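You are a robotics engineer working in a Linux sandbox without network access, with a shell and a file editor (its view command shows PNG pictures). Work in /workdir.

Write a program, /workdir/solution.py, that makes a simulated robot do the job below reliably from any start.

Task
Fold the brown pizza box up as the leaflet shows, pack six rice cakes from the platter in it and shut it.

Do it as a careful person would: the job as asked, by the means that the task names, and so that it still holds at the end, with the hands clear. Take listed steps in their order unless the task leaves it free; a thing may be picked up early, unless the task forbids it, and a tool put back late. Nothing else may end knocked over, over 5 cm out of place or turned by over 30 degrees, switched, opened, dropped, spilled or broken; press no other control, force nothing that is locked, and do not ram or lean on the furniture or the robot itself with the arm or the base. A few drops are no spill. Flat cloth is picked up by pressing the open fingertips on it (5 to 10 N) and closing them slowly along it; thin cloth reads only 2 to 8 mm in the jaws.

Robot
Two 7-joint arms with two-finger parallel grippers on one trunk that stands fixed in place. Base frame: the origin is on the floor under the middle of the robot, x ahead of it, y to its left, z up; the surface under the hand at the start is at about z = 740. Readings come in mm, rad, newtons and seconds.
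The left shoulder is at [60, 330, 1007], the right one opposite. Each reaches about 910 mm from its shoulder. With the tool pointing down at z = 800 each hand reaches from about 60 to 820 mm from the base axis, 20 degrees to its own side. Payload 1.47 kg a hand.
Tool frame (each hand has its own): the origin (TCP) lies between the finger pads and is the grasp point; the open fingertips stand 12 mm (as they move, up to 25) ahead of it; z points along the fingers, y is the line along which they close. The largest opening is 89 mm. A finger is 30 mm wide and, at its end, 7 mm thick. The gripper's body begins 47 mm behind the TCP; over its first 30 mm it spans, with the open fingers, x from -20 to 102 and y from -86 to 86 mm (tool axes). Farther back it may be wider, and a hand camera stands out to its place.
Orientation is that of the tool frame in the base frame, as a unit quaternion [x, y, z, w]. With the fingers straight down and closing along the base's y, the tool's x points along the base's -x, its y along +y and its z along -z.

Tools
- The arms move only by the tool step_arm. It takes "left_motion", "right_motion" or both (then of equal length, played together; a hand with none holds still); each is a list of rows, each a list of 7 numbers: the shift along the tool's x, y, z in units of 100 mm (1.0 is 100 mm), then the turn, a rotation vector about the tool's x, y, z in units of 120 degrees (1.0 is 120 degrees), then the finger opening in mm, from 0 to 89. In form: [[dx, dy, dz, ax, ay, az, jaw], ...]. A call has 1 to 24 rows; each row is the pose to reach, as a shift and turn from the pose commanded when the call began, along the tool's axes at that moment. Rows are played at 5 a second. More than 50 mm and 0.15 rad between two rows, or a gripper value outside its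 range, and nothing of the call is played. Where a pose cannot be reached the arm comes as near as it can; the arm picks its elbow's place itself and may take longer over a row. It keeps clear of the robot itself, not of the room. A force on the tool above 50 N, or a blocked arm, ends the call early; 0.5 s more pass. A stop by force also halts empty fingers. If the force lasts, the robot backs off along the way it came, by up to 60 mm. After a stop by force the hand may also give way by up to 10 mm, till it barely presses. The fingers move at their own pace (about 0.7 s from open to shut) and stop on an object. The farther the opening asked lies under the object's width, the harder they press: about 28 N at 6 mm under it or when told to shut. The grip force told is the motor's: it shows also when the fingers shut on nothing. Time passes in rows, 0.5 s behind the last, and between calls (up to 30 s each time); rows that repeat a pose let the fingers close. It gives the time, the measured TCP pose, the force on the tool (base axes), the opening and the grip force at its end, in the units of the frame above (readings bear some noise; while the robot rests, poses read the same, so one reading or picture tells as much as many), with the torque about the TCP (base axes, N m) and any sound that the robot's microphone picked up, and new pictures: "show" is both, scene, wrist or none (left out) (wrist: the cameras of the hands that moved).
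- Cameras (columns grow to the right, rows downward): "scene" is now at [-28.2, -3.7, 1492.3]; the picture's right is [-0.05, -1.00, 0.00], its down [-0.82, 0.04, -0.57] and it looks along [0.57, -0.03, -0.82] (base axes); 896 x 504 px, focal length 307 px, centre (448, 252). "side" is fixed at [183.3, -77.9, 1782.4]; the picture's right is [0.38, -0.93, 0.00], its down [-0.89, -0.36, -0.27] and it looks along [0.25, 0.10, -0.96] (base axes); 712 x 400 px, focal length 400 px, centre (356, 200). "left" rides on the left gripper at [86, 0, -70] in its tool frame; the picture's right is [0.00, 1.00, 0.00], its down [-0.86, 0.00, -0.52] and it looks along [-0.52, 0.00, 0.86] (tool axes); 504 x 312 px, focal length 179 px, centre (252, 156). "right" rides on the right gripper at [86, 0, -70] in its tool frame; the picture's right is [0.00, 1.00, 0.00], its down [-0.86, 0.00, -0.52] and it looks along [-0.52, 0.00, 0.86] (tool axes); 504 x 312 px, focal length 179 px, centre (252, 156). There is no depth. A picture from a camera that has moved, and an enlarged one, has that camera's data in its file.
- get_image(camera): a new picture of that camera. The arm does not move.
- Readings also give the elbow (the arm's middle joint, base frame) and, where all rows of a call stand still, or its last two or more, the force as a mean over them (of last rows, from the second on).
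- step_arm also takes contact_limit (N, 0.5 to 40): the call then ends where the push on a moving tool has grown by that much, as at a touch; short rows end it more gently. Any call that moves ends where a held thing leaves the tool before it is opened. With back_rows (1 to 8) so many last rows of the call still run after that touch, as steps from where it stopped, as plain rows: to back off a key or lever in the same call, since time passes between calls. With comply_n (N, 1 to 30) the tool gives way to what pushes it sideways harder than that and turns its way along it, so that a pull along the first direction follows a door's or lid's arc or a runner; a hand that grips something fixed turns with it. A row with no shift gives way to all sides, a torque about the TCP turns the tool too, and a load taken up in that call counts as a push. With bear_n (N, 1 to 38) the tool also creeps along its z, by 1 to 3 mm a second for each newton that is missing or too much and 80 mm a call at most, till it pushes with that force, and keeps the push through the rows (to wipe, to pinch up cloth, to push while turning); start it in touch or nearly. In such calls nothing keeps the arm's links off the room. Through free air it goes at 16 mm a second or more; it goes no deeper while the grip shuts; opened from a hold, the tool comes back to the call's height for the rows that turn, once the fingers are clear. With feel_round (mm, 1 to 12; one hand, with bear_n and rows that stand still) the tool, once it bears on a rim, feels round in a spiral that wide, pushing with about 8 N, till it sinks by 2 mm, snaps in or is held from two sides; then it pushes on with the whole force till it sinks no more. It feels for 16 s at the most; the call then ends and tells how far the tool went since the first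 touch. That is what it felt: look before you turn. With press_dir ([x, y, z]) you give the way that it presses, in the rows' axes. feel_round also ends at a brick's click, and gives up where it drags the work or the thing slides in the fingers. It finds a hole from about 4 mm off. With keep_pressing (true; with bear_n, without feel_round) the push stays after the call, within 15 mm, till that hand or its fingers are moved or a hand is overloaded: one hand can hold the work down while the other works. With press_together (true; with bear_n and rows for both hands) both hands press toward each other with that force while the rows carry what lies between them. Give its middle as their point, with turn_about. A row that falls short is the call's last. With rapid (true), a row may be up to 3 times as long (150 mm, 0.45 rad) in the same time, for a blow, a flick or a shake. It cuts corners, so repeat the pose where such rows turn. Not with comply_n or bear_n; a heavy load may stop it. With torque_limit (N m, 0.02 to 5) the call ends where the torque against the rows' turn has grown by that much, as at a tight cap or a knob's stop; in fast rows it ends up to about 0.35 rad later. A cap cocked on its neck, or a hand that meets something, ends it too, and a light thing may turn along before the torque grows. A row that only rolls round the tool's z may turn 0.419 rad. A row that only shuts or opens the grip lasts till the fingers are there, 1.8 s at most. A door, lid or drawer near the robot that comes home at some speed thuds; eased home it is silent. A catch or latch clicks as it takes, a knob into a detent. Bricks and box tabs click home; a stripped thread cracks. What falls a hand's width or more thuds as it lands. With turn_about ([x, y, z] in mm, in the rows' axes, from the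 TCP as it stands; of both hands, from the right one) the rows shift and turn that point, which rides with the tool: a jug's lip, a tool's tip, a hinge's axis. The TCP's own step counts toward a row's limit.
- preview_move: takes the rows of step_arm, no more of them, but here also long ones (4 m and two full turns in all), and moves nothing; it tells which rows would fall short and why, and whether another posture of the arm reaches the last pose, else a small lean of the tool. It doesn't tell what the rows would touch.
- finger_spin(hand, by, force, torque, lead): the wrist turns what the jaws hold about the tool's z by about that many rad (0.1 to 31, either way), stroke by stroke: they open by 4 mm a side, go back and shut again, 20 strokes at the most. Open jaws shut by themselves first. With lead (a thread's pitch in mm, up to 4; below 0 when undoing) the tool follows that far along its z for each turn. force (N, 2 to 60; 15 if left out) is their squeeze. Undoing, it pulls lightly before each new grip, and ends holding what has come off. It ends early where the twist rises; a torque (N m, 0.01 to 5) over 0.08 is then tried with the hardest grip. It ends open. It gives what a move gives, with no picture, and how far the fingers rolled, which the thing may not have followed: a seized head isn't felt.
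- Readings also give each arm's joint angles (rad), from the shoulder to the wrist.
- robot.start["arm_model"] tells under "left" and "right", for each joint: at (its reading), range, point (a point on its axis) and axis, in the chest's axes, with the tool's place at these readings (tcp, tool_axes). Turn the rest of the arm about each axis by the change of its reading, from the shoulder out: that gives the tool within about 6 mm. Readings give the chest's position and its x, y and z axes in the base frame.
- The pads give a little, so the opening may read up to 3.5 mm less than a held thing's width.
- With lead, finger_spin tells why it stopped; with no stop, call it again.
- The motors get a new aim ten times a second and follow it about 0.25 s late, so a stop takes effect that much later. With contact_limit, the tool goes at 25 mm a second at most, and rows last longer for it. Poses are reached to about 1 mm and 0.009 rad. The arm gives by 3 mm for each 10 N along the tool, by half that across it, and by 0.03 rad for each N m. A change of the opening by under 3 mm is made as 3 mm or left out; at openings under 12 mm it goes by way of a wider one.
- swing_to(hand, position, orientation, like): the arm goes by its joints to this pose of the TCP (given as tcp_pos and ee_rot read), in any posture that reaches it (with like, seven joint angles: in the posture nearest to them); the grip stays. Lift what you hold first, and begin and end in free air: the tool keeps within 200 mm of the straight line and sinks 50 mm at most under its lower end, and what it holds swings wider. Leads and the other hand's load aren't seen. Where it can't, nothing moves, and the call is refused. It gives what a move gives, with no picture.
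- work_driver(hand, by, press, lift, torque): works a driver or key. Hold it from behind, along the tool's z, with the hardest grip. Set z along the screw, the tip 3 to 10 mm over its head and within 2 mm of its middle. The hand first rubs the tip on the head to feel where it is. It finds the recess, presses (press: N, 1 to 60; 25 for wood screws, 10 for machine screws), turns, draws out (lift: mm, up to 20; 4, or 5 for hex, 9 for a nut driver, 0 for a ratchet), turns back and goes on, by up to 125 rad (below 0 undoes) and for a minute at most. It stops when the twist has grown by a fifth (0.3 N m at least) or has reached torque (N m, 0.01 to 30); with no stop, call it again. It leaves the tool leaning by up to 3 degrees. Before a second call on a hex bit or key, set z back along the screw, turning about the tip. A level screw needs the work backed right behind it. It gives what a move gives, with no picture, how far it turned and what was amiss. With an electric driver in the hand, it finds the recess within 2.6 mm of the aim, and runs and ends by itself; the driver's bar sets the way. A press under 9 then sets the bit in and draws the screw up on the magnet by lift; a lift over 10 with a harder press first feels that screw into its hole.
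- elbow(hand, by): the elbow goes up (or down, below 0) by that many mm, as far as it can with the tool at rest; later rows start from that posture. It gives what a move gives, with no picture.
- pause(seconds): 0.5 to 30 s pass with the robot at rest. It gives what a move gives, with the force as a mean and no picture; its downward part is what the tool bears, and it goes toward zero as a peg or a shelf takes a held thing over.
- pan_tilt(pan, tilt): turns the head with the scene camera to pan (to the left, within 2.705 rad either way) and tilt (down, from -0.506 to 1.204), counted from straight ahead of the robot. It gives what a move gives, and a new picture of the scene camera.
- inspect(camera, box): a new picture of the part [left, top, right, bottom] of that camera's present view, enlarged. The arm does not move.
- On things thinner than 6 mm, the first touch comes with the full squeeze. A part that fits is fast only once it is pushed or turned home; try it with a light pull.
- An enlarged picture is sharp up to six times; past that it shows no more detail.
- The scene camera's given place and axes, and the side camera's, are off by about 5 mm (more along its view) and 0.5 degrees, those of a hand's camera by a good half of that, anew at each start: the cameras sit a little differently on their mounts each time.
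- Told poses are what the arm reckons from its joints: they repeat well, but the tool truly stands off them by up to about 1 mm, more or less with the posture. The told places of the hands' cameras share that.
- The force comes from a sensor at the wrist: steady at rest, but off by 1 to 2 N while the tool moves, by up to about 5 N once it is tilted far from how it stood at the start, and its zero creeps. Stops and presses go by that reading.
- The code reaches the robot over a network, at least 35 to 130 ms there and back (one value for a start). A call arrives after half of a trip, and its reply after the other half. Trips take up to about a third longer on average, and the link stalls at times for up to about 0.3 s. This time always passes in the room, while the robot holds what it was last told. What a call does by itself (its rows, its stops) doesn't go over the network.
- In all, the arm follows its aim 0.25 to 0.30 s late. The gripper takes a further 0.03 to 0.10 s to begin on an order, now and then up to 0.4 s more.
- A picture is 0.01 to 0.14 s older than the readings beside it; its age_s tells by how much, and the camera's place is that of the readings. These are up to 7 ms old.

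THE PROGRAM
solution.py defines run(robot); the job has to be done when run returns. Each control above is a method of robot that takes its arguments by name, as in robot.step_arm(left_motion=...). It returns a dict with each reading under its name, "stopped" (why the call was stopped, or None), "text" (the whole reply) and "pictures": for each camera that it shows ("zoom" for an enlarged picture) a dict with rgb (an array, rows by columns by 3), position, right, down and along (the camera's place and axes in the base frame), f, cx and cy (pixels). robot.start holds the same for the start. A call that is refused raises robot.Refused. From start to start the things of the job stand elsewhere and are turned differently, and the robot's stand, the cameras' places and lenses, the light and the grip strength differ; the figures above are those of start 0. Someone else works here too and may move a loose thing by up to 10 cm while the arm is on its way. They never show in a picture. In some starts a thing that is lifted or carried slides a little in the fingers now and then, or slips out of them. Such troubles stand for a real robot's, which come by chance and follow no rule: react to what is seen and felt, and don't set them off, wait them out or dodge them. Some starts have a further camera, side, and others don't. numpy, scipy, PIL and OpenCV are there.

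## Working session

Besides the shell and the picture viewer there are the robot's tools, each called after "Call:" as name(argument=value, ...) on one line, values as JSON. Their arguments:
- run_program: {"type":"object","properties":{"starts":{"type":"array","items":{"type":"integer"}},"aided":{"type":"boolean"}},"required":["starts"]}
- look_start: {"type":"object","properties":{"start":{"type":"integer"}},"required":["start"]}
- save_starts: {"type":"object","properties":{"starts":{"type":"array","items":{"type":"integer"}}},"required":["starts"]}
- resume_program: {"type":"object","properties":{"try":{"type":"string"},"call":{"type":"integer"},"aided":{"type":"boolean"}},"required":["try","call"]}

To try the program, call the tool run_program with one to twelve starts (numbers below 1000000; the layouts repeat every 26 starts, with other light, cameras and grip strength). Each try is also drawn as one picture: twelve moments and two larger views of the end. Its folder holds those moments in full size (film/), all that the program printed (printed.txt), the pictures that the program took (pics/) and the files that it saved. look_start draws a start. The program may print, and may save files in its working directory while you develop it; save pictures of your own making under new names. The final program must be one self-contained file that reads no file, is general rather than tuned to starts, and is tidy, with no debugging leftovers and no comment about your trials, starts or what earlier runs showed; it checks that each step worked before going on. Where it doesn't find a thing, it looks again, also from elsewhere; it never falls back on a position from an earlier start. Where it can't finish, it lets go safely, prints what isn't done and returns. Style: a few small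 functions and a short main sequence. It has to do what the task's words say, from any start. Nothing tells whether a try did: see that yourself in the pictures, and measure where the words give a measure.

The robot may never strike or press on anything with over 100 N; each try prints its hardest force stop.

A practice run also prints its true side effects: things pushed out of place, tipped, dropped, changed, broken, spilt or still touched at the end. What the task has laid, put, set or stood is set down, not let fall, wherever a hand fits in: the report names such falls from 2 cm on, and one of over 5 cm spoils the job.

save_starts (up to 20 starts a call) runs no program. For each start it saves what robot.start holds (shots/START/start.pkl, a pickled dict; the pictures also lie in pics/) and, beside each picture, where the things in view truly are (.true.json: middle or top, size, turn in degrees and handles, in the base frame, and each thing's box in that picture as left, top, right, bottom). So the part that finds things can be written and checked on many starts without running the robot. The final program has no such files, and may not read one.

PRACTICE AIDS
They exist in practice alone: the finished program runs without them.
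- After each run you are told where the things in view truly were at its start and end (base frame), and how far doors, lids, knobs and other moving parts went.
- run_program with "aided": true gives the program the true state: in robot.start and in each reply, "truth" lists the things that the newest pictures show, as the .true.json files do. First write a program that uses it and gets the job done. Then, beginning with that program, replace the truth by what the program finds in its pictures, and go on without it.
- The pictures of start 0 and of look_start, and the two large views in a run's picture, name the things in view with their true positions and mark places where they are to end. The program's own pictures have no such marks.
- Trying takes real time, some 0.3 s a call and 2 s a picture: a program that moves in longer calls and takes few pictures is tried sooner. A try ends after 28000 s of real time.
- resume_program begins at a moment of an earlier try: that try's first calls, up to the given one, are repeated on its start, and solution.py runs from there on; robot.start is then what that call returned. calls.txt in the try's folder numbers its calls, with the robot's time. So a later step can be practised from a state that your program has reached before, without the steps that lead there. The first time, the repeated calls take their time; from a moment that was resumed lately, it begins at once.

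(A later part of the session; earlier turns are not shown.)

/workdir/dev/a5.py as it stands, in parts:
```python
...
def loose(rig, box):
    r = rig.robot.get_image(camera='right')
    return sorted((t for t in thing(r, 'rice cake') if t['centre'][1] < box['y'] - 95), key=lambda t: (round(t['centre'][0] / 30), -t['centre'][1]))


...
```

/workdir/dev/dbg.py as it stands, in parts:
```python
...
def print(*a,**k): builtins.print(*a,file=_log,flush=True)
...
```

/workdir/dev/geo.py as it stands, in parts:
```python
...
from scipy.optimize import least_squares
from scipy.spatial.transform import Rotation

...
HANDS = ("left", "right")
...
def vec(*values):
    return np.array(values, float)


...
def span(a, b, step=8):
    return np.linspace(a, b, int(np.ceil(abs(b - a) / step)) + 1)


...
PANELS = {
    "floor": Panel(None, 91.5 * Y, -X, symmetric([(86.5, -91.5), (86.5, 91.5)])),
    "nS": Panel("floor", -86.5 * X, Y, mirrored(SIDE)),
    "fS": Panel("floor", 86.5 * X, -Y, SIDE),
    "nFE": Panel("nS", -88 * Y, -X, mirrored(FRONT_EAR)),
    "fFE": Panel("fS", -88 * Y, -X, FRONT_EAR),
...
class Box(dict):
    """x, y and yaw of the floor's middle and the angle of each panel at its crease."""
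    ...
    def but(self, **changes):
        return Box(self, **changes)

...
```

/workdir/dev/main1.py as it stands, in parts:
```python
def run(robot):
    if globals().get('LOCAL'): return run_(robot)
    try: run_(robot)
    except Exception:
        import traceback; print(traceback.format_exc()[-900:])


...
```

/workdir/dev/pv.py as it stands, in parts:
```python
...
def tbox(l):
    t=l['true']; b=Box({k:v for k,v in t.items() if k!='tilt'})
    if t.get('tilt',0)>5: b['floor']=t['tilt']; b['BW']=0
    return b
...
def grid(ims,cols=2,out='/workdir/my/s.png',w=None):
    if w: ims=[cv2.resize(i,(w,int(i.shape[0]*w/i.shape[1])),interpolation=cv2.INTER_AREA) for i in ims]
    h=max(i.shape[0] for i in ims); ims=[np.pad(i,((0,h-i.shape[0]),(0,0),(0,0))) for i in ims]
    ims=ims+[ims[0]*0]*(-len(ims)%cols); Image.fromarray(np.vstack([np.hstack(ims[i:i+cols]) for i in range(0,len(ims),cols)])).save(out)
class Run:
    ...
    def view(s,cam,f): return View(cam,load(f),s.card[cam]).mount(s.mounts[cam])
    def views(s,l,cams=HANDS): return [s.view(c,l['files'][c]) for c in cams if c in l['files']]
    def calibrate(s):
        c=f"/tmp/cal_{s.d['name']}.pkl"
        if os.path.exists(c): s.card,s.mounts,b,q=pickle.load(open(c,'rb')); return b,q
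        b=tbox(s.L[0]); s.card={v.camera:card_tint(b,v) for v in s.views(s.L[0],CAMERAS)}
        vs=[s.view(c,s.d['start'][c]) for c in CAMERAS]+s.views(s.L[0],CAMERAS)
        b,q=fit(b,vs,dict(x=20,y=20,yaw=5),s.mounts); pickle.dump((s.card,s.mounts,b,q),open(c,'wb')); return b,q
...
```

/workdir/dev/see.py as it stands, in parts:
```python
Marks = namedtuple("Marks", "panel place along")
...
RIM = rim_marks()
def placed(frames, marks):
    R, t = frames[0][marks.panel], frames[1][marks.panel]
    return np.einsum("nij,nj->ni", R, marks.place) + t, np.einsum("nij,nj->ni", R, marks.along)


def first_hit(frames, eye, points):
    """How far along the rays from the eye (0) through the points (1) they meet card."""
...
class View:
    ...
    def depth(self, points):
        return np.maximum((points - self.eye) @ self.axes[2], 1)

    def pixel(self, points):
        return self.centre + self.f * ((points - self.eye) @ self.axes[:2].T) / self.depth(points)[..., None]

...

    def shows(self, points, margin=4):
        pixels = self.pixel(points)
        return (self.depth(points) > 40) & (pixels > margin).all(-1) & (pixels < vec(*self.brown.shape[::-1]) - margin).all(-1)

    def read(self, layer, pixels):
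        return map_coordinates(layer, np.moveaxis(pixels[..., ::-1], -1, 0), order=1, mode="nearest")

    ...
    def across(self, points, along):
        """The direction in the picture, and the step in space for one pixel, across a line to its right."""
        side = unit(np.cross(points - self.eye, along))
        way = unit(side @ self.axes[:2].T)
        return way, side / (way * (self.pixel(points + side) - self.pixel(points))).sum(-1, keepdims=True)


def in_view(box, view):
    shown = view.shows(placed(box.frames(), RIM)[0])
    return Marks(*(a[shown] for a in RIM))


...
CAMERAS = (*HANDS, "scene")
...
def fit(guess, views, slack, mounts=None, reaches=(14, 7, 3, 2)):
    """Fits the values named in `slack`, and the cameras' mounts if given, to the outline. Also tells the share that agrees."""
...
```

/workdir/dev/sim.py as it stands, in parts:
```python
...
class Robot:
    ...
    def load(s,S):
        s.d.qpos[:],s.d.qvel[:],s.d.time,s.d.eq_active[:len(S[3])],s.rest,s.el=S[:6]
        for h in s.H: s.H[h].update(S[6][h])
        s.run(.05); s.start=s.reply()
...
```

```bash
cd /workdir/dev; cat >> see.py <<'E'


def carried_by(name):
    return [name] + [each for child in PANELS if PANELS[child].parent == name for each in carried_by(child)]


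def edge_support(box, view, marks):
    """How many of the marks in sight lie on an edge in the picture, less a share of those that don't."""
    frames = box.frames()
    points, along = placed(frames, marks)
    sight = view.shows(points) & (first_hit(frames, view.eye, points) > 0.995)
    points, along = points[sight], along[sight]
    way, step = view.across(points, along)
    line = view.pixel(points)[:, None] + way[:, None] * np.arange(-2.5, 3)[:, None]
    rise = [np.abs(values[:, 2:] - values[:, :-2]).max(1) for values in (view.read(view.light, line), view.read(view.tint, line))]
    on_card = view.read(view.brown, line).max(1)
    return (np.minimum(np.hypot(*rise) / EDGE_RISE, 1) * on_card - EDGE_COST).sum()


EDGE_RISE, EDGE_COST = 0.15, 0.4


def scan(box, views, name, low=-20, high=110):
    """The angle of a panel that the edges in the pictures support best."""
    moving = np.isin(RIM.panel, [list(PANELS).index(each) for each in carried_by(name)])
    marks, angles = Marks(*(a[moving] for a in RIM)), span(low, high, 2.5)
    support = [sum(edge_support(box.but(**{name: angle}), view, marks) for view in views) for angle in angles]
    return angles[np.argmax(support)]
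E
cat > ev3.py <<'E'
# sequential check: fit pose from noisy guess with nominal angles, then scan
from pv import *
import collections
A={}
def st(**k): A.update(k); return dict(A)
NOM=[('== 0',st(),'lr',[]),('== 1',st(),'lr',['fS']),('== 2',st(fS=13),'l',['fS']),('== 3',st(nS=86,nFE=-13,nBE=-13),'r',['nS']),('== 4',st(fS=86,fFE=-13,fBE=-13),'l',['fS','fBE','nBE']),
('== 5',st(fBE=90,nBE=95),'l',['fBE','nBE']),('held',dict(A),'r',['fFE','nFE']),('== 6',st(fFE=90,nFE=95),'r',['fFE','nFE','FW']),('== 7',st(FW=43),'r',['FW','WT']),('== 8',st(FW=36,WT=48),'r',['FW','WT']),
('== 9',st(FW=90,WT=82,IW=97,nS=89,fS=89,nFE=90),'lr',['FW','IW']),('== 10',st(),'lr',['BW']),('== 11',st(BW=28),'l',['BW','fW']),('== 12',st(fW=43),'l',['BW','fW']),('== 13',st(BW=0,floor=23),'l',['fW']),
('== 14',st(fW=94),'l',['fW','nW']),('== 15',st(nW=94),'l',['nW','FL']),('== 16',st(FL=53),'l',['FL']),('lid up',st(BW=23,floor=0),'r',['BW','fW','nW','FL']),('== 17',st(),'r',['BW']),('== 18',st(),'r',['BW']),('== 19',st(BW=88,LID=92,FL=86),'lr',['LID'])]
def pick(R,tag):
    if tag=='held': return [l for l in R.L if l['tag']=='held' and 'scene' in l['files']][0]
    return [l for l in R.L if l['tag']==tag or l['tag'].startswith(tag+' ')][0]
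if __name__=='__main__':
  rng=np.random.default_rng(0); res=collections.defaultdict(list); extra=sys.argv[3] if len(sys.argv)>3 else ''; only=sys.argv[4].split(',') if len(sys.argv)>4 else None
  for n in RUNS[int(sys.argv[1])::int(sys.argv[2])]:
    R=Run(n); R.calibrate()
    for tag,nom,cams,names in NOM:
        if only and tag.replace('== ','') not in only: continue
        try: l=pick(R,tag)
        except IndexError: continue
        T=tbox(l); vs=R.views(l,[c for c in CAMERAS if c[0] in cams+extra])
        G=Box(nom,x=T['x']+rng.normal()*3,y=T['y']+rng.normal()*3,yaw=T['yaw']+rng.normal()*1.2); slack=dict(x=8,y=8,yaw=3,**{k:4 for k in nom if abs(nom[k])>3})
        t=time.time(); b,q=fit(G,vs,slack); sc=[scan(b,vs,k) for k in names]
        res[tag].append([b[k]-T[k] for k in('x','y','yaw')]+[q,time.time()-t]+sc+[T[k] for k in names])
  pickle.dump(dict(res),open(f'/tmp/ev3_{sys.argv[1]}.pkl','wb'))
E
cat > ev3.sh <<'E'
(python3 ev3.py 0 2 "$@" & python3 ev3.py 1 2 "$@"; wait); python3 - <<'F'
from ev3 import *
a,b=[pickle.load(open(f'/tmp/ev3_{i}.pkl','rb')) for i in(0,1)]
for tag,nom,cams,names in NOM:
    if tag not in a: continue
    v=np.array(a[tag]+b[tag]); print(f'{tag:7s}',len(v),'mean',v[:,:3].mean(0).round(1),'sd',v[:,:3].std(0).round(1),'max',np.abs(v[:,:3]).max(0).round(1),'q',v[:,3].min().round(2),v[:,3].mean().round(2),'t',v[:,4].mean().round(1))
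    for i,k in enumerate(names):
        s,t=v[:,5+i],v[:,5+len(names)+i]; bad=np.abs(s-np.median(t))>12
        print(f'      {k} true {np.median(t):.0f} got {np.median(s):.0f} sd {(s-t)[~bad].std():.1f}',' '.join(f'{x:.0f}/{y:.0f}' for x,y in zip(s[bad],t[bad])))
F
E
export OMP_NUM_THREADS=1; time bash ev3.sh
```

```text
== 0    24 mean [-0.   0.6  0. ] sd [0.6 0.7 0.2] max [1.7 1.7 0.4] q 0.88 0.9 t 0.4
== 1    24 mean [-0.1  0.2  0.1] sd [0.6 0.8 0.2] max [1.4 2.  0.5] q 0.73 0.83 t 0.9
      fS true 0 got 8 sd 2.5 
== 2    24 mean [-0.   0.4 -0.1] sd [1.  1.2 0.3] max [2.2 4.4 0.7] q 0.66 0.79 t 0.5
      fS true 13 got 10 sd 5.7 -8/13 -5/13 -10/13
== 3    24 mean [-0.2 -0.1  0. ] sd [0.8 0.8 0.3] max [1.9 1.7 0.7] q 0.55 0.63 t 0.6
      nS true 86 got 90 sd 1.4 
== 4    24 mean [-0.2  0.4 -0. ] sd [0.7 1.  0.3] max [1.6 2.4 0.9] q 0.72 0.8 t 1.0
      fS true 86 got 85 sd 0.8 
      fBE true -12 got -12 sd 1.5 
      nBE true -13 got 8 sd 1.8 8/-14 8/-11 10/-12 8/-13 10/-12 8/-12 72/-11 10/-12 92/-16 75/-13 8/-13 72/-13 75/-13
== 5    23 mean [-0.2  0.4 -0. ] sd [0.7 1.1 0.3] max [1.6 1.9 0.5] q 0.7 0.78 t 0.8
      fBE true 90 got 90 sd 1.4 
      nBE true 90 got 95 sd 2.1 75/90 75/90 102/97 75/90 75/92 75/90 8/4
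held    23 mean [-0.7 -0.1  0.2] sd [1.1 0.9 0.2] max [2.8 1.8 0.6] q 0.57 0.65 t 0.8
      fFE true -12 got -12 sd 0.8 
      nFE true -12 got 90 sd nan 92/-14 90/-17 92/-16 88/-11 90/-12 95/-12 92/-13 92/-12 92/-12 92/-16 88/-12 90/-11 90/-12 90/-9 90/-13 88/-16 88/-12 88/-13 92/-12 95/-17 95/-13 90/-13 92/-12
== 6    23 mean [-0.4  0.1  0.3] sd [1.  0.9 0.2] max [2.8 1.7 0.8] q 0.62 0.69 t 1.0
      fFE true 90 got 92 sd 1.6 
      nFE true 91 got 92 sd 1.5 
      FW true 0 got 0 sd 1.0 92/0 92/0 95/0
== 7    23 mean [0.2 0.9 0. ] sd [1.3 1.3 0.4] max [2.6 2.9 0.8] q 0.66 0.82 t 0.8
      FW true 44 got 60 sd nan 60/44 58/43 60/44 62/44 60/44 58/44 60/44 60/43 60/43 60/44 60/44 60/44 60/44 60/43 60/44 58/44 60/44 58/43 58/44 60/43 58/44 60/44 60/44
      WT true 1 got 0 sd 0.5 110/1
== 8    23 mean [0.3 1.8 0.2] sd [1.2 1.6 0.3] max [2.9 6.3 0.9] q 0.62 0.86 t 0.9
      FW true 36 got 35 sd 1.8 
      WT true 46 got 45 sd 2.0 
== 9    23 mean [-0.4  1.   0. ] sd [0.7 1.  0.3] max [1.8 2.6 0.7] q 0.71 0.83 t 1.4
      FW true 90 got 90 sd 0.5 50/52
      IW true 98 got 80 sd 0.0 80/98 80/98 80/99 40/50 12/99 78/99 55/98 82/97 15/98 82/98 58/98 82/98 80/99 80/105 80/98 10/98 80/99 12/98 80/98 80/98 85/98 58/98
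== 10   22 mean [-0.4  0.8 -0.1] sd [0.8 0.9 0.2] max [2.4 2.3 0.5] q 0.68 0.81 t 1.2
      BW true 0 got 0 sd 0.0 
== 11   22 mean [-1.6 -0.4 -0.4] sd [1.  2.  0.2] max [3.5 4.1 0.8] q 0.4 0.66 t 1.0
      BW true 29 got 28 sd 0.5 8/0
      fW true 1 got 68 sd 2.5 70/1 75/1 68/1 72/1 75/1 68/1 70/1 70/1 70/1 75/1 75/1 68/1 72/1 68/1
== 12   21 mean [-1.6 -3.5  0.1] sd [0.9 3.1 0.4] max [ 3.4 10.6  1.3] q 0.47 0.64 t 1.1
      BW true 29 got 28 sd 0.5 
      fW true 88 got 65 sd nan 68/88 70/87 65/87 72/88 65/88 70/87 65/87 68/88 65/88 38/88 68/88 65/88 38/87 62/88 70/88 65/87 65/88 65/88 70/88 68/88 70/87
== 13   21 mean [-0.3  1.1 -0.2] sd [1.1 0.8 0.2] max [2.3 2.1 0.5] q 0.51 0.55 t 0.7
      fW true 43 got 42 sd 0.6 80/43
== 14   21 mean [-0.5  0.9 -0.2] sd [1.  0.6 0.2] max [1.9 1.9 0.5] q 0.47 0.53 t 0.9
      fW true 94 got 82 sd 2.9 80/86 80/94 80/93 80/96 80/93 80/94 80/95
      nW true 0 got 108 sd 2.7 110/0 110/0 110/0 110/0 108/0 108/0 108/0 108/0 108/-0 105/0 108/-0 108/-0 108/-0 105/0 110/-0
== 15   21 mean [-0.4  0.8 -0.1] sd [0.9 0.6 0.2] max [2.1 2.2 0.5] q 0.48 0.54 t 0.9
      nW true 94 got 100 sd 1.8 65/84
      FL true 0 got -5 sd 2.7 
== 16   21 mean [-0.4 -1.4 -0.1] sd [0.9 3.3 0.2] max [ 2.5 15.6  0.4] q 0.39 0.51 t 0.8
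      FL true 63 got 62 sd 17.3 48/50 50/51 102/103 105/103 100/96 20/51 50/51
lid up  11 mean [-0.5  1.3 -0.1] sd [0.7 0.9 0.2] max [1.6 2.8 0.5] q 0.83 0.87 t 1.5
      BW true 24 got 22 sd 0.5 
      fW true 94 got 88 sd 3.6 80/94 80/95
      nW true 94 got 95 sd 1.9 
      FL true 55 got -20 sd nan -20/63 -20/50 -20/63 -20/51 -20/54 -20/55 -20/51 -20/55 -20/58 -20/51 -20/57
== 17   20 mean [-0.2  0.8 -0.1] sd [0.9 0.9 0.2] max [1.9 2.3 0.5] q 0.73 0.81 t 0.9
      BW true 23 got 21 sd 0.9 
== 18   11 mean [-0.4  1.3  0. ] sd [0.6 1.1 0.2] max [1.4 2.7 0.5] q 0.78 0.84 t 0.8
      BW true 24 got 20 sd 0.8 10/25 10/23 10/25 10/23
== 19   10 mean [-0.8 -0.1 -0.1] sd [0.6 1.2 0.5] max [1.3 2.6 0.8] q 0.6 0.78 t 1.3
      LID true 92 got 89 sd 2.3 
numpy/_core/_methods.py:222: RuntimeWarning: Degrees of freedom <= 0 for slice
  ret = _var(a, axis=axis, dtype=dtype, out=out, ddof=ddof,
numpy/_core/_methods.py:180: RuntimeWarning: invalid value encountered in divide
  arrmean = um.true_divide(arrmean, div, out=arrmean,
numpy/_core/_methods.py:214: RuntimeWarning: invalid value encountered in scalar divide
  ret = ret.dtype.type(ret / rcount)

real	4m6.971s
user	7m43.986s
sys	0m1.338s
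```

```bash
cd /workdir/dev; python3 - <<'E'
s=open('see.py').read()
a=s.index('def carried_by')
s=s[:a]+'''def edge_support(box, view):
    """How much of the rim in sight lies on edges in the picture, less a share of the rest. No edge counts twice."""
    frames = box.frames()
    points, along = placed(frames, in_view(box, view))
    sight = first_hit(frames, view.eye, points) > 0.995
    pixels, way = view.pixel(points[sight]), view.across(points[sight], along[sight])[0]
    line = pixels[:, None] + way[:, None] * np.arange(-2.5, 3)[:, None]
    rise = [np.abs(values[:, 2:] - values[:, :-2]).max(1) for values in (view.read(view.light, line), view.read(view.tint, line))]
    on_edge = np.minimum(np.hypot(*rise) / EDGE_RISE, 1) * view.read(view.brown, line).max(1)
    return ((on_edge - EDGE_COST) / np.exp(-cdist(pixels, pixels, "sqeuclidean") / CROWD).sum(1)).sum()


EDGE_RISE, EDGE_COST, CROWD = 0.15, 0.4, 18


def scan(box, views, name, low=-15, high=100):
    """The angle of a panel that the edges in the pictures support best."""
    return max(span(low, high, 3), key=lambda angle: sum(edge_support(box.but(**{name: angle}), view) for view in views))
'''
s=s.replace('''    def shows(self, points, margin=4):
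        pixels = self.pixel(points)
        return (self.depth(points) > 40) & (pixels > margin).all(-1) & (pixels < vec(*self.brown.shape[::-1]) - margin).all(-1)
''','''    def shows(self, points):
        """Whether points are in the picture and not behind the camera's own hand."""
        pixels = self.pixel(points)
        right, down = np.moveaxis(pixels - self.centre, -1, 0) / self.f
        hand = (self.camera in HANDS) & (down > np.interp(np.abs(right), [0.08, 0.13, 0.4, 0.8], [0.07, 0.27, 0.55, 0.65]))
        return (self.depth(points) > 40) & (pixels > 4).all(-1) & (pixels < vec(*self.tint.shape[::-1]) - 5).all(-1) & ~hand
''')
open('see.py','w').write(s)
g=open('geo.py').read().replace('from scipy.spatial.transform','from scipy.spatial.distance import cdist\nfrom scipy.spatial.transform'); open('geo.py','w').write(g)
E
cat > ev4.py <<'E'
# support curves for chosen stage/camera/panel, on the fitted pose
from ev3 import *
N={t:n for t,n,_,_ in NOM}
CASES=[('== 1','l','fS'),('== 2','l','fS'),('== 2','l','nS'),('== 3','r','nS'),('== 3','r','fS'),('== 4','l','fS'),('== 4','l','fBE'),('== 5','l','fBE'),('ear0','l','fBE'),('ear0','l','nBE'),('ear1','l','nBE'),('ear2','r','fFE'),('ear2','r','nFE'),('ear3','r','nFE'),('held','r','nFE'),('== 6','r','nFE'),('== 6','r','FW'),('== 7','r','FW'),('== 7','r','WT'),('== 8','r','WT'),('== 9','lr','FW'),('== 10','l','BW'),('== 11','l','BW'),('== 11','ls','fW'),('== 12','ls','fW'),('== 13','l','fW'),('== 14','l','fW'),('== 14','l','nW'),('== 15','l','nW'),('== 15','lr','FL'),('== 16','lr','FL'),('== 19','lr','LID')]
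N.update(ear0=dict(N['== 4'],fBE=90),ear1=N['== 5'],ear2=dict(N['== 5'],fFE=90),ear3=N['== 6'])
out=collections.defaultdict(list)
for n in RUNS[int(sys.argv[1])::4]:
    R=Run(n); R.calibrate()
    for tag,cams,name in CASES:
        try: l=pick(R,tag) if tag[:3]!='ear' else [l for l in R.L if l['tag']=='ear'][int(tag[3])]
        except IndexError: continue
        T=tbox(l); vs=R.views(l,[c for c in CAMERAS if c[0] in cams]); nom=N[tag]
        b,q=fit(Box(nom,x=T['x'],y=T['y'],yaw=T['yaw']),vs,dict(x=8,y=8,yaw=3,**{k:4 for k in nom if abs(nom[k])>3}),reaches=(7,3))
        out[tag,cams,name].append((scan(b,vs,name),T[name]))
pickle.dump((CASES,dict(out)),open(f'/tmp/ev4_{sys.argv[1]}.pkl','wb'))
E
cat > ev4.sh <<'E'
export OMP_NUM_THREADS=1; (python3 ev4.py 0 & python3 ev4.py 1; wait); python3 - <<'F'
import pickle,numpy as np
(C,a),(_,b)=[pickle.load(open(f'/tmp/ev4_{i}.pkl','rb')) for i in(0,1)]
for c in C:
    v=np.array(a.get(c,[])+b.get(c,[])); print(c,'true',np.median(v[:,1]).round(),':',' '.join(f'{x:.0f}'+(f'({y:.0f})' if abs(y-np.median(v[:,1]))>15 else '') for x,y in v))
F
E
time bash ev4.sh
```

```text
('== 1', 'l', 'fS') true 0.0 : -3 -0 -3 -0 -3 -3 -3 -3 -3 -0 -3 -3
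('== 2', 'l', 'fS') true 13.0 : 9 17 -9 14 9 9 12 9 12 12 12 9
('== 2', 'l', 'nS') true 1.0 : 100 3 -0 100 -0 3 3 -0 3 6 6 9
('== 3', 'r', 'nS') true 86.0 : 23 76 76 23 76 76 23 23 76 76 76 76
('== 3', 'r', 'fS') true 13.0 : 14 17 14 14 14 14 14 14 17 14 14 17
('== 4', 'l', 'fS') true 86.0 : 85 85 85 85 85 85 88 85 85 85 85 85
('== 4', 'l', 'fBE') true -12.0 : -12 -12 -12 -15 -12 -12 -12 -12 -12 -12 -15 -15
('== 5', 'l', 'fBE') true 90.0 : 91 91 94 94 91 91 94 94 91 91 91 94
('ear0', 'l', 'fBE') true 90.0 : 91 91 94 94 91 94 91 94 91 94 88 91
('ear0', 'l', 'nBE') true -13.0 : -15 -12 -12 -9 -12 -12 -9 -12 -9 -12 -12 -12
('ear1', 'l', 'nBE') true 90.0 : 91 91 91 91 94 94 94 91 94 91 94 97
('ear2', 'r', 'fFE') true 90.0 : 91 94 91 91 94 88 91 91 94 91 91 91
('ear2', 'r', 'nFE') true -13.0 : -15 -15 -12 -12 -12 -12 -12 -12 -12 -12 -15 -12
('ear3', 'r', 'nFE') true 91.0 : 91 91 94 91 91 88 94 91 91 94 91 91
('held', 'r', 'nFE') true -13.0 : 94 94 94 91 94 94 -15 94 97 88 94 -15
('== 6', 'r', 'nFE') true 91.0 : 91 94 94 94 91 91 94 94 94 94 94 94
('== 6', 'r', 'FW') true 0.0 : -0 -0 -0 -0 -0 -0 -0 -0 -0 -0 -0 -0
('== 7', 'r', 'FW') true 44.0 : 47 47 44 47 44 44 44 44 44 44 44 44
('== 7', 'r', 'WT') true 1.0 : -0 -0 -0 -0 -0 -0 -0 -0 -0 -0 -0 -0
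('== 8', 'r', 'WT') true 46.0 : 47 47 47 47 47 47 47 47 47 47 47 50
('== 9', 'lr', 'FW') true 90.0 : 91 91 91 91 91 91 91 91 88 91 91 91
('== 10', 'l', 'BW') true 0.0 : -0 -0 -0 -0 -0 -0 -0 -0 -0 -0 -0 -0
('== 11', 'l', 'BW') true 29.0 : 26 26 29 29 29 29 29 29 29 26 29 29
('== 11', 'ls', 'fW') true 1.0 : -0 -0 -0 -0 -0 -0 -0 -0 -0 -0 -0 -0
('== 12', 'ls', 'fW') true 88.0 : 41 41 41 41 38 38 41 41 38 41 41 38
('== 13', 'l', 'fW') true 43.0 : 41 41 44 41 41 41 41 41 41 41 41 41
('== 14', 'l', 'fW') true 94.0 : 85 94 94 91 94 94 88 94 94 91 94 94
('== 14', 'l', 'nW') true 0.0 : 3 -0 -0 -0 3 6 6 9 6 9 6 9
('== 15', 'l', 'nW') true 95.0 : 65 20 12 14 14 17 76 23 20 26 20 17
('== 15', 'lr', 'FL') true 0.0 : -0 3 3 -0 3 -0 3 -0 3 -0 -0 -0
('== 16', 'lr', 'FL') true 80.0 : 91(96) 94(103) 97(103) 59(63) 68(63) 53(54) 94(103) 56(103) 59(97) 50(51) 62(58) 59(57)
('== 19', 'lr', 'LID') true 92.0 : 88 91 88 94 82
real	3m30.836s
user	6m52.424s
sys	0m3.490s
```

```bash
cd /workdir/dev; cat > ck.py <<'E'
from pv import *
ims=[]
for n in RUNS:
    d=run(n); L=[l for l in d['looks'] if l['tag']=='before']
    if not L: continue
    C=[l for l in d['looks'] if l['tag']=='cake']
    odd={(round(t['centre'][0]-d['looks'][0]['edge']-200),round(t['centre'][1]-d['looks'][0]['true']['y']+321),round(t['centre'][2]),t['yaw']) for l in L+C for t in l['things'] if t['name']=='rice cake' and t['centre'][1]<l['true']['y']-100 and t['centre'][2]<765}
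    print(n,[o for o in sorted(odd) if min(abs(o[0]-k) for k in(-75,0,75))>2 or abs(abs(o[1])-37)>2 or abs(o[3]+90)>5])
    if len(ims)<18:
        im=load(L[0]['files']['right'])['rgb'].copy(); cv2.putText(im,n,(4,16),0,.5,(255,0,255),2); ims.append(im)
        ims.append(load(C[0]['files']['right'])['rgb']); ims.append(load(C[8]['files']['right'])['rgb'])
grid(ims,3)
E
python3 ck.py; grep -h -A3 'MOVED\|TOUCHED\|LOST' ../runs/025_start7/log.txt | cut -c1-200 | head -30
```

```text
024_start0 []
LOST CAKE
   cake t=377.0: x=400 y=-5 yaw=0.0 FL=57 fFE=90 nW=96 LID=-2 WT=82 fS=89 FW=90
grip r t=381.0 e=[ 0.   0.3 -0.2] F=[ 0.  -0.3  0.3] w=41.2 g=0.1 
carried r t=383.6 e=[-0.5  0.5 -0.2] F=[ 0.1 -0.1 -0.2] w=41.2 g=0.0 
--
LOST CAKE
   cake t=387.7: x=400 y=-5 yaw=0.0 FL=57 fFE=90 nW=96 LID=-2 WT=82 fS=89 FW=90
grip r t=391.9 e=[0.5 0.  0.1] F=[ 0.1 -0.2  0.1] w=41.2 g=0.0 
carried r t=394.4 e=[0.5 0.4 0. ] F=[ 0.  -0.2 -0.2] w=41.2 g=0.2 
--
LOST CAKE
   cake t=398.4: x=400 y=-5 yaw=0.0 FL=57 fFE=90 nW=96 LID=-2 WT=82 fS=89 FW=90
grip r t=402.4 e=[ 0.2 -0.2 -0.2] F=[ 0.  -0.2 -0.1] w=41.2 g=0.0 
carried r t=405.7 e=[ 0.9 -0.9 -1.2] F=[-0.3 -0.1  0. ] w=41.2 g=0.1 
--
LOST CAKE
   cake t=410.5: x=400 y=-5 yaw=0.0 FL=57 fFE=90 nW=96 LID=-2 WT=82 fS=89 FW=90
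grip r t=414.5 e=[-0.5  0.  -1. ] F=[0.2 0.3 0.2] w=41.2 g=0.0 
carried r t=417.8 e=[ 1.3 -0.4 -0.4] F=[-0.1 -0.1  0.1] w=41.2 g=0.1 
--
LOST CAKE
   cake t=422.7: x=400 y=-5 yaw=0.0 FL=57 fFE=90 nW=96 LID=-2 WT=82 fS=89 FW=90
grip r t=426.9 e=[-0.1  0.4 -0.4] F=[ 0.3 -0.2  0.3] w=41.2 g=0.1 
carried r t=430.1 e=[ 0.5 -0.8 -0.5] F=[-0.1 -0.2  0. ] w=41.2 g=0.0 
--
LOST CAKE
[([351.0, 33.0, 757.0], -90.0), ([351.0, -37.0, 757.0], -90.0), ([400.0, 33.0, 757.0], -90.0), ([400.0, -37.0, 757.0], -90.0), ([575.0, -170.0, 758.0], -89.0), ([575.0, -242.0, 758.0], -89.0)]
   == 18 pack t=434.8: x=400 y=-5 yaw=0.0 FL=57 WT=82 FW=90 IW=97 fFE=90 nFE=90 fS=89 nW=96
press right [-2.3  0.4 15.4]Traceback (most recent call last):
  File "/workdir/dev/ck.py", line 11, in <module>
    ims.append(load(C[0]['files']['right'])['rgb']); ims.append(load(C[8]['files']['right'])['rgb'])
                                                                     ~^^^
IndexError: list index out of range
```

View /workdir/my/s.png

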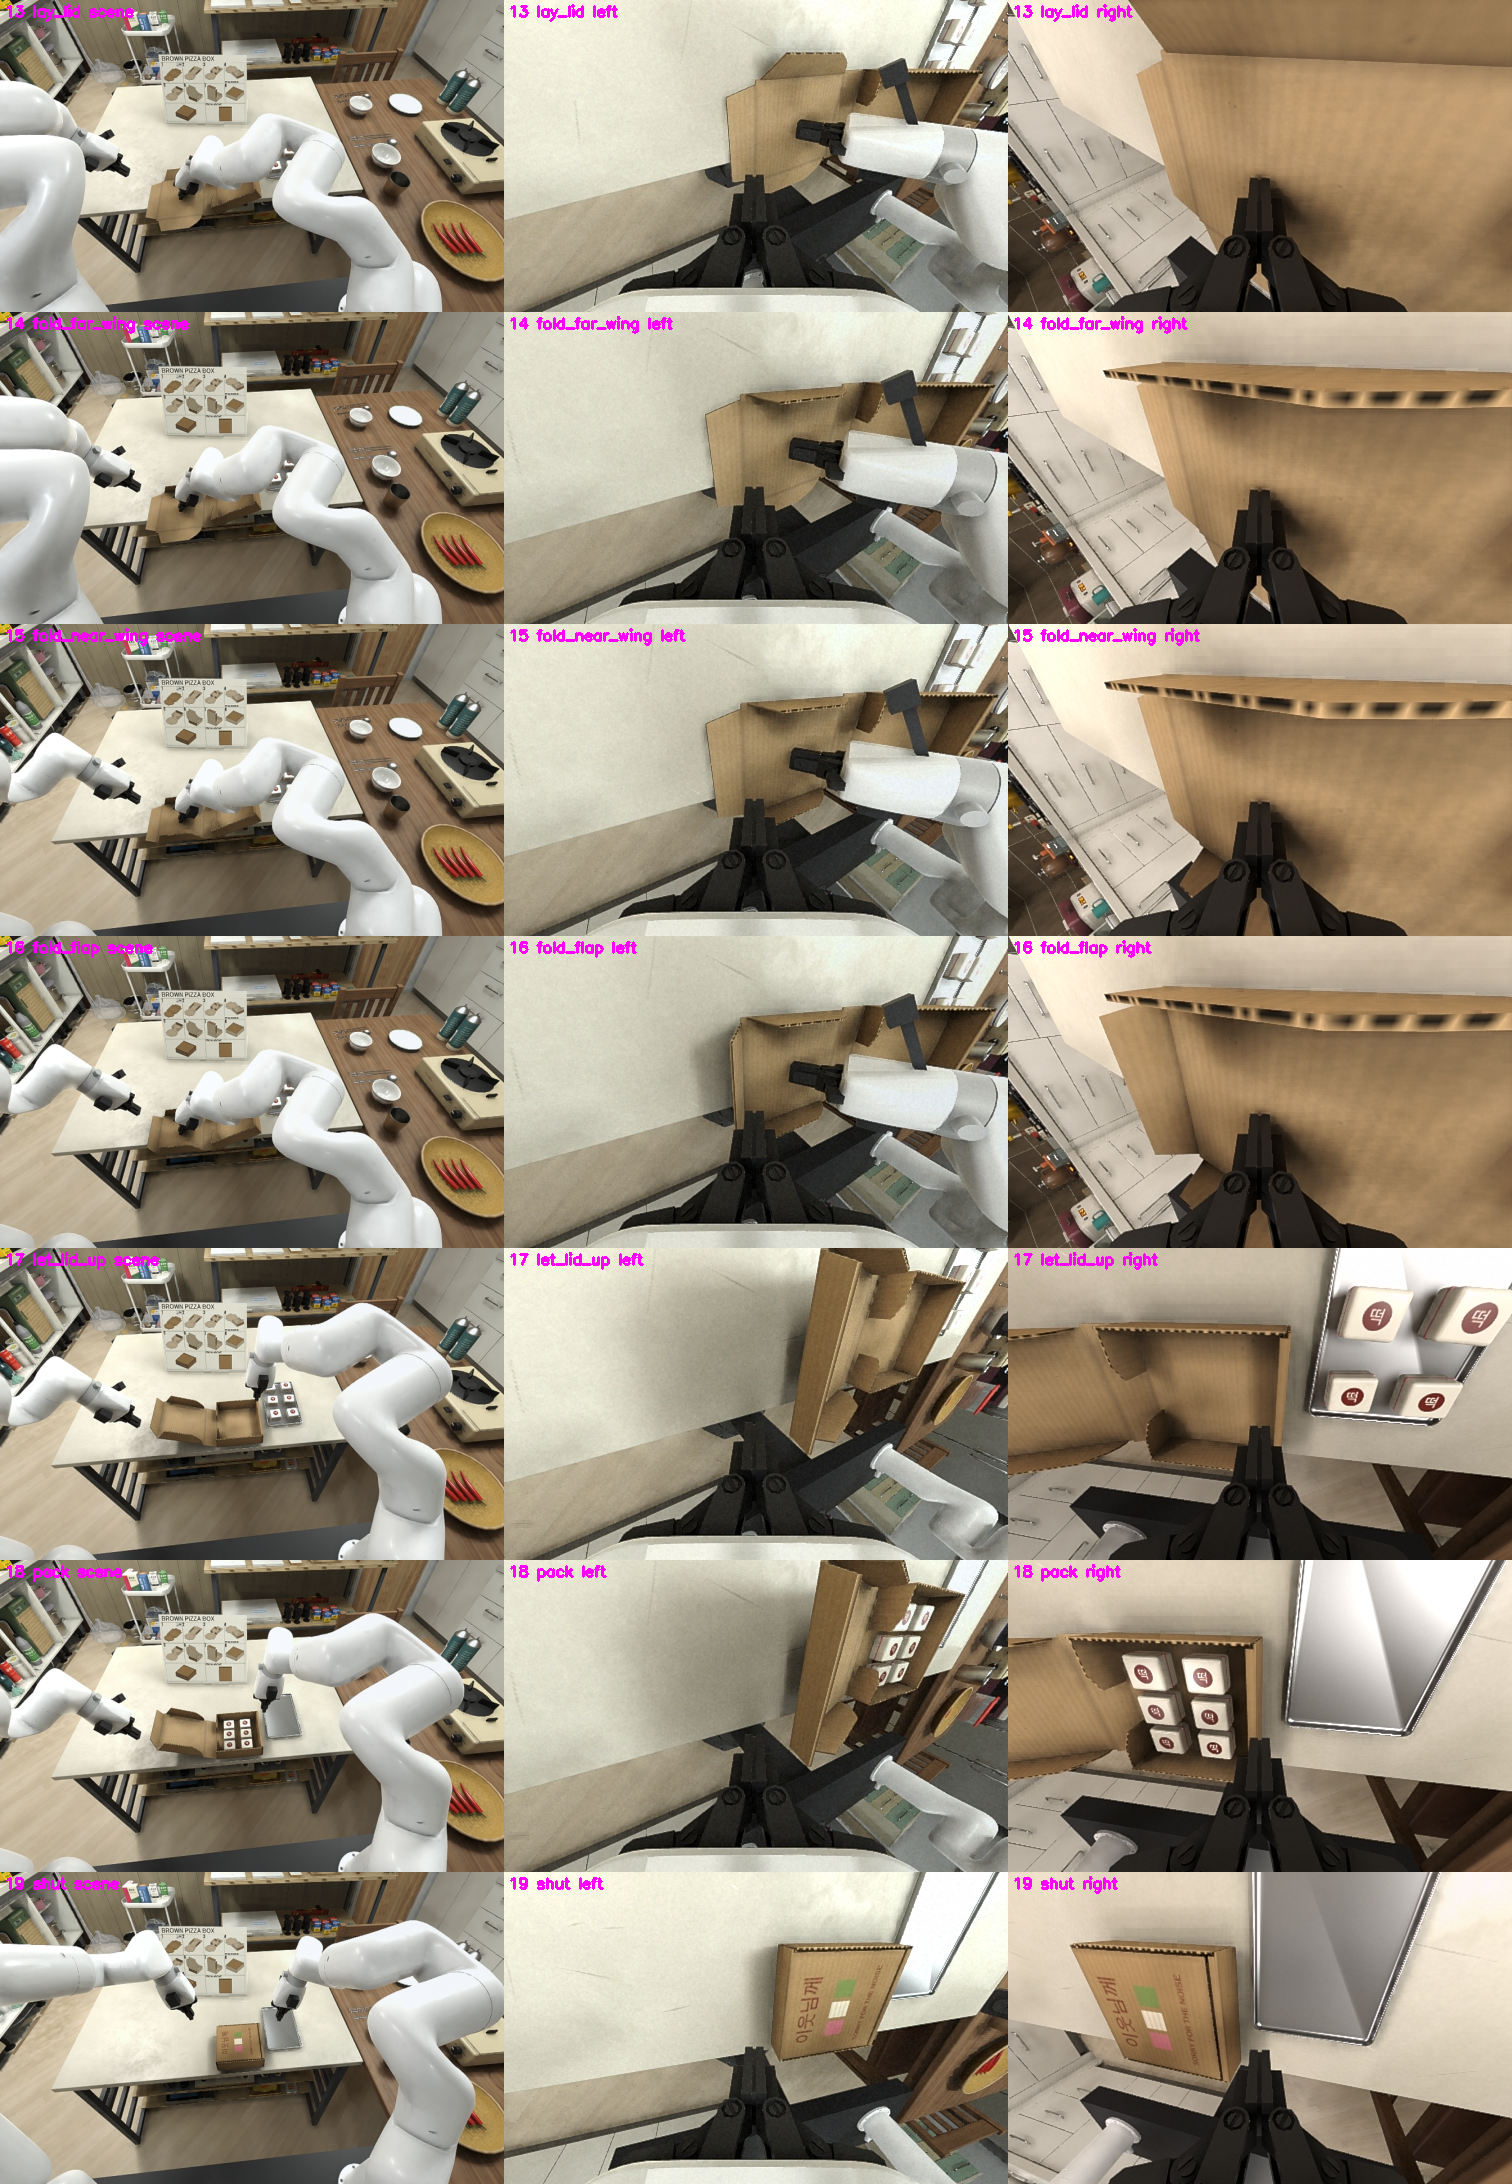

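```bash
cd /workdir/dev; sed -i "s/if len(ims)<18:/if len(ims)<12 and n in('025_start7','025_start10','025_start8','025_start43'):/" ck.py; python3 ck.py
```

```text
024_start0 []
024_start1 []
024_start11 []
024_start13 []
024_start16 []
024_start17 []
024_start24 []
024_start25 []
024_start4 [(-7, -30, 758, -94.0)]
024_start6 [(1, -29, 758, -93.0)]
025_start0 []
025_start10 [(-67, 21, 758, -93.0)]
025_start12 []
025_start14 []
025_start28 []
025_start37 [(12, -2, 758, -89.0), (24, -9, 758, -90.0)]
025_start42 []
025_start43 []
025_start51 [(52, 27, 758, -88.0)]
025_start7 []
025_start8 [(1, 42, 758, -88.0)]
```

View /workdir/my/s.png

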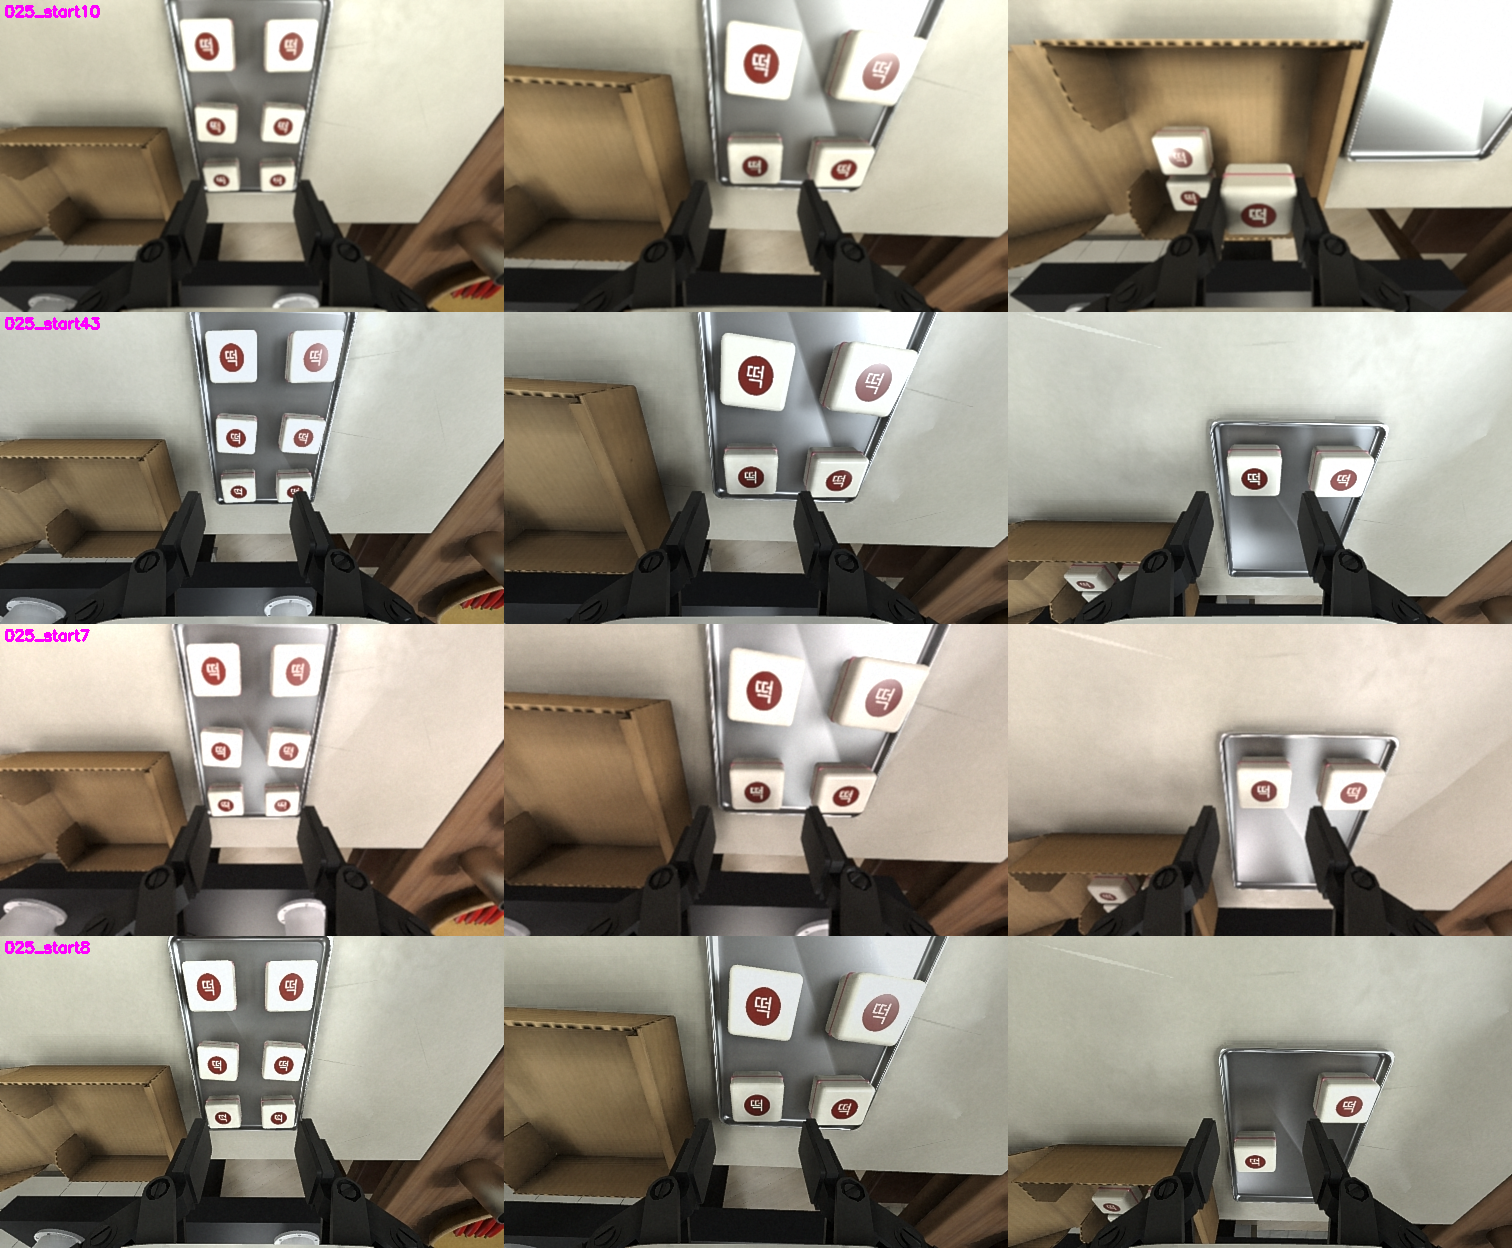

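```bash
cd /workdir; grep -h '^grip\|MOVED\|TOUCHED' runs/025_start{7,37,51,10}/log.txt | cut -c1-130 | awk '{print}' | head -50
```

```text
grip r t=312.2 e=[ 0.7 -0.5  0.3] F=[0.3 0.  0.3] w=41.9 g=5.0 
grip r t=326.5 e=[0.3 0.  0.4] F=[0.4 0.  0.9] w=42.2 g=3.6 
grip r t=340.6 e=[0.  0.7 0.7] F=[ 0.2 -0.3  0.1] w=41.9 g=2.5 
grip r t=354.8 e=[0.1 0.2 0.1] F=[-0.1  0.   0.5] w=42.2 g=3.7 
grip r t=370.2 e=[-0.1 -0.2  0.2] F=[ 0.1  0.1 -0.2] w=41.2 g=0.5 
grip r t=381.0 e=[ 0.   0.3 -0.2] F=[ 0.  -0.3  0.3] w=41.2 g=0.1 
grip r t=391.9 e=[0.5 0.  0.1] F=[ 0.1 -0.2  0.1] w=41.2 g=0.0 
grip r t=402.4 e=[ 0.2 -0.2 -0.2] F=[ 0.  -0.2 -0.1] w=41.2 g=0.0 
grip r t=414.5 e=[-0.5  0.  -1. ] F=[0.2 0.3 0.2] w=41.2 g=0.0 
grip r t=426.9 e=[-0.1  0.4 -0.4] F=[ 0.3 -0.2  0.3] w=41.2 g=0.1 
grip r t=295.4 e=[0.5 0.3 0. ] F=[-0.4 -0.4  0.3] w=42.9 g=3.8 
grip r t=308.7 e=[ 0.1 -0.2  0.2] F=[-0.3 -0.4  0.3] w=42.9 g=3.7 
grip r t=321.8 e=[0.3 0.4 0.4] F=[-0.1  0.   0.3] w=42.2 g=4.9 
grip r t=334.2 e=[ 0.1 -0.3  0.7] F=[-0.3  0.  -0.3] w=42.9 g=3.5 
grip r t=347.0 e=[-0.1 -0.4  0.6] F=[-0.2  0.  -0.1] w=42.2 g=4.4 
CAKE MOVED 575.0 -292.0 [524.0, -264.0, 758.0]
CAKE MOVED 524.0 -264.0 [512.0, -257.0, 758.0]
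grip r t=361.6 e=[-0.2 -0.3  0.7] F=[-0.3 -0.2  0. ] w=42.9 g=3.6 
grip r t=294.8 e=[0.6 0.  0.2] F=[-0.3  0.   0.3] w=42.8 g=3.5 
grip r t=306.9 e=[ 0.4 -0.3  0.4] F=[ 0.1 -0.6  0.3] w=42.8 g=3.8 
grip r t=319.3 e=[0.4 0.2 0.2] F=[-0.1 -0.2  0.2] w=42.8 g=3.3 
grip r t=333.3 e=[ 0.6 -0.3  0.2] F=[ 0.  -0.2  0.5] w=42.8 g=4.1 
grip r t=346.9 e=[0.8 0.  0.5] F=[0.  0.6 1.2] w=42.8 g=2.6 
CAKE MOVED 675.0 -292.0 [652.0, -228.0, 758.0]
grip r t=362.2 e=[ 0.7 -0.1  0.4] F=[0.  0.  0.2] w=42.8 g=3.5 
grip r t=287.0 e=[-0.4 -0.4 -0.1] F=[0.1 0.1 0.6] w=42.8 g=3.9 
grip r t=299.3 e=[-0.3 -0.8  0.5] F=[0.1 0.1 0.4] w=42.5 g=4.8 
CAKE MOVED 600.0 -168.0 [533.0, -184.0, 758.0]
grip r t=314.0 e=[ 0.2 -0.1  0.4] F=[0.  0.  0.3] w=42.8 g=3.6 
grip r t=326.1 e=[ 0.7 -0.6  0.5] F=[0.2 0.1 0.3] w=42.8 g=4.2 
grip r t=338.2 e=[ 0.3 -0.1  0.1] F=[0.1 0.1 0.5] w=42.8 g=3.5 
grip r t=351.7 e=[0.  0.3 0.2] F=[-0.1 -0.1  0.5] w=42.8 g=4.5 
```

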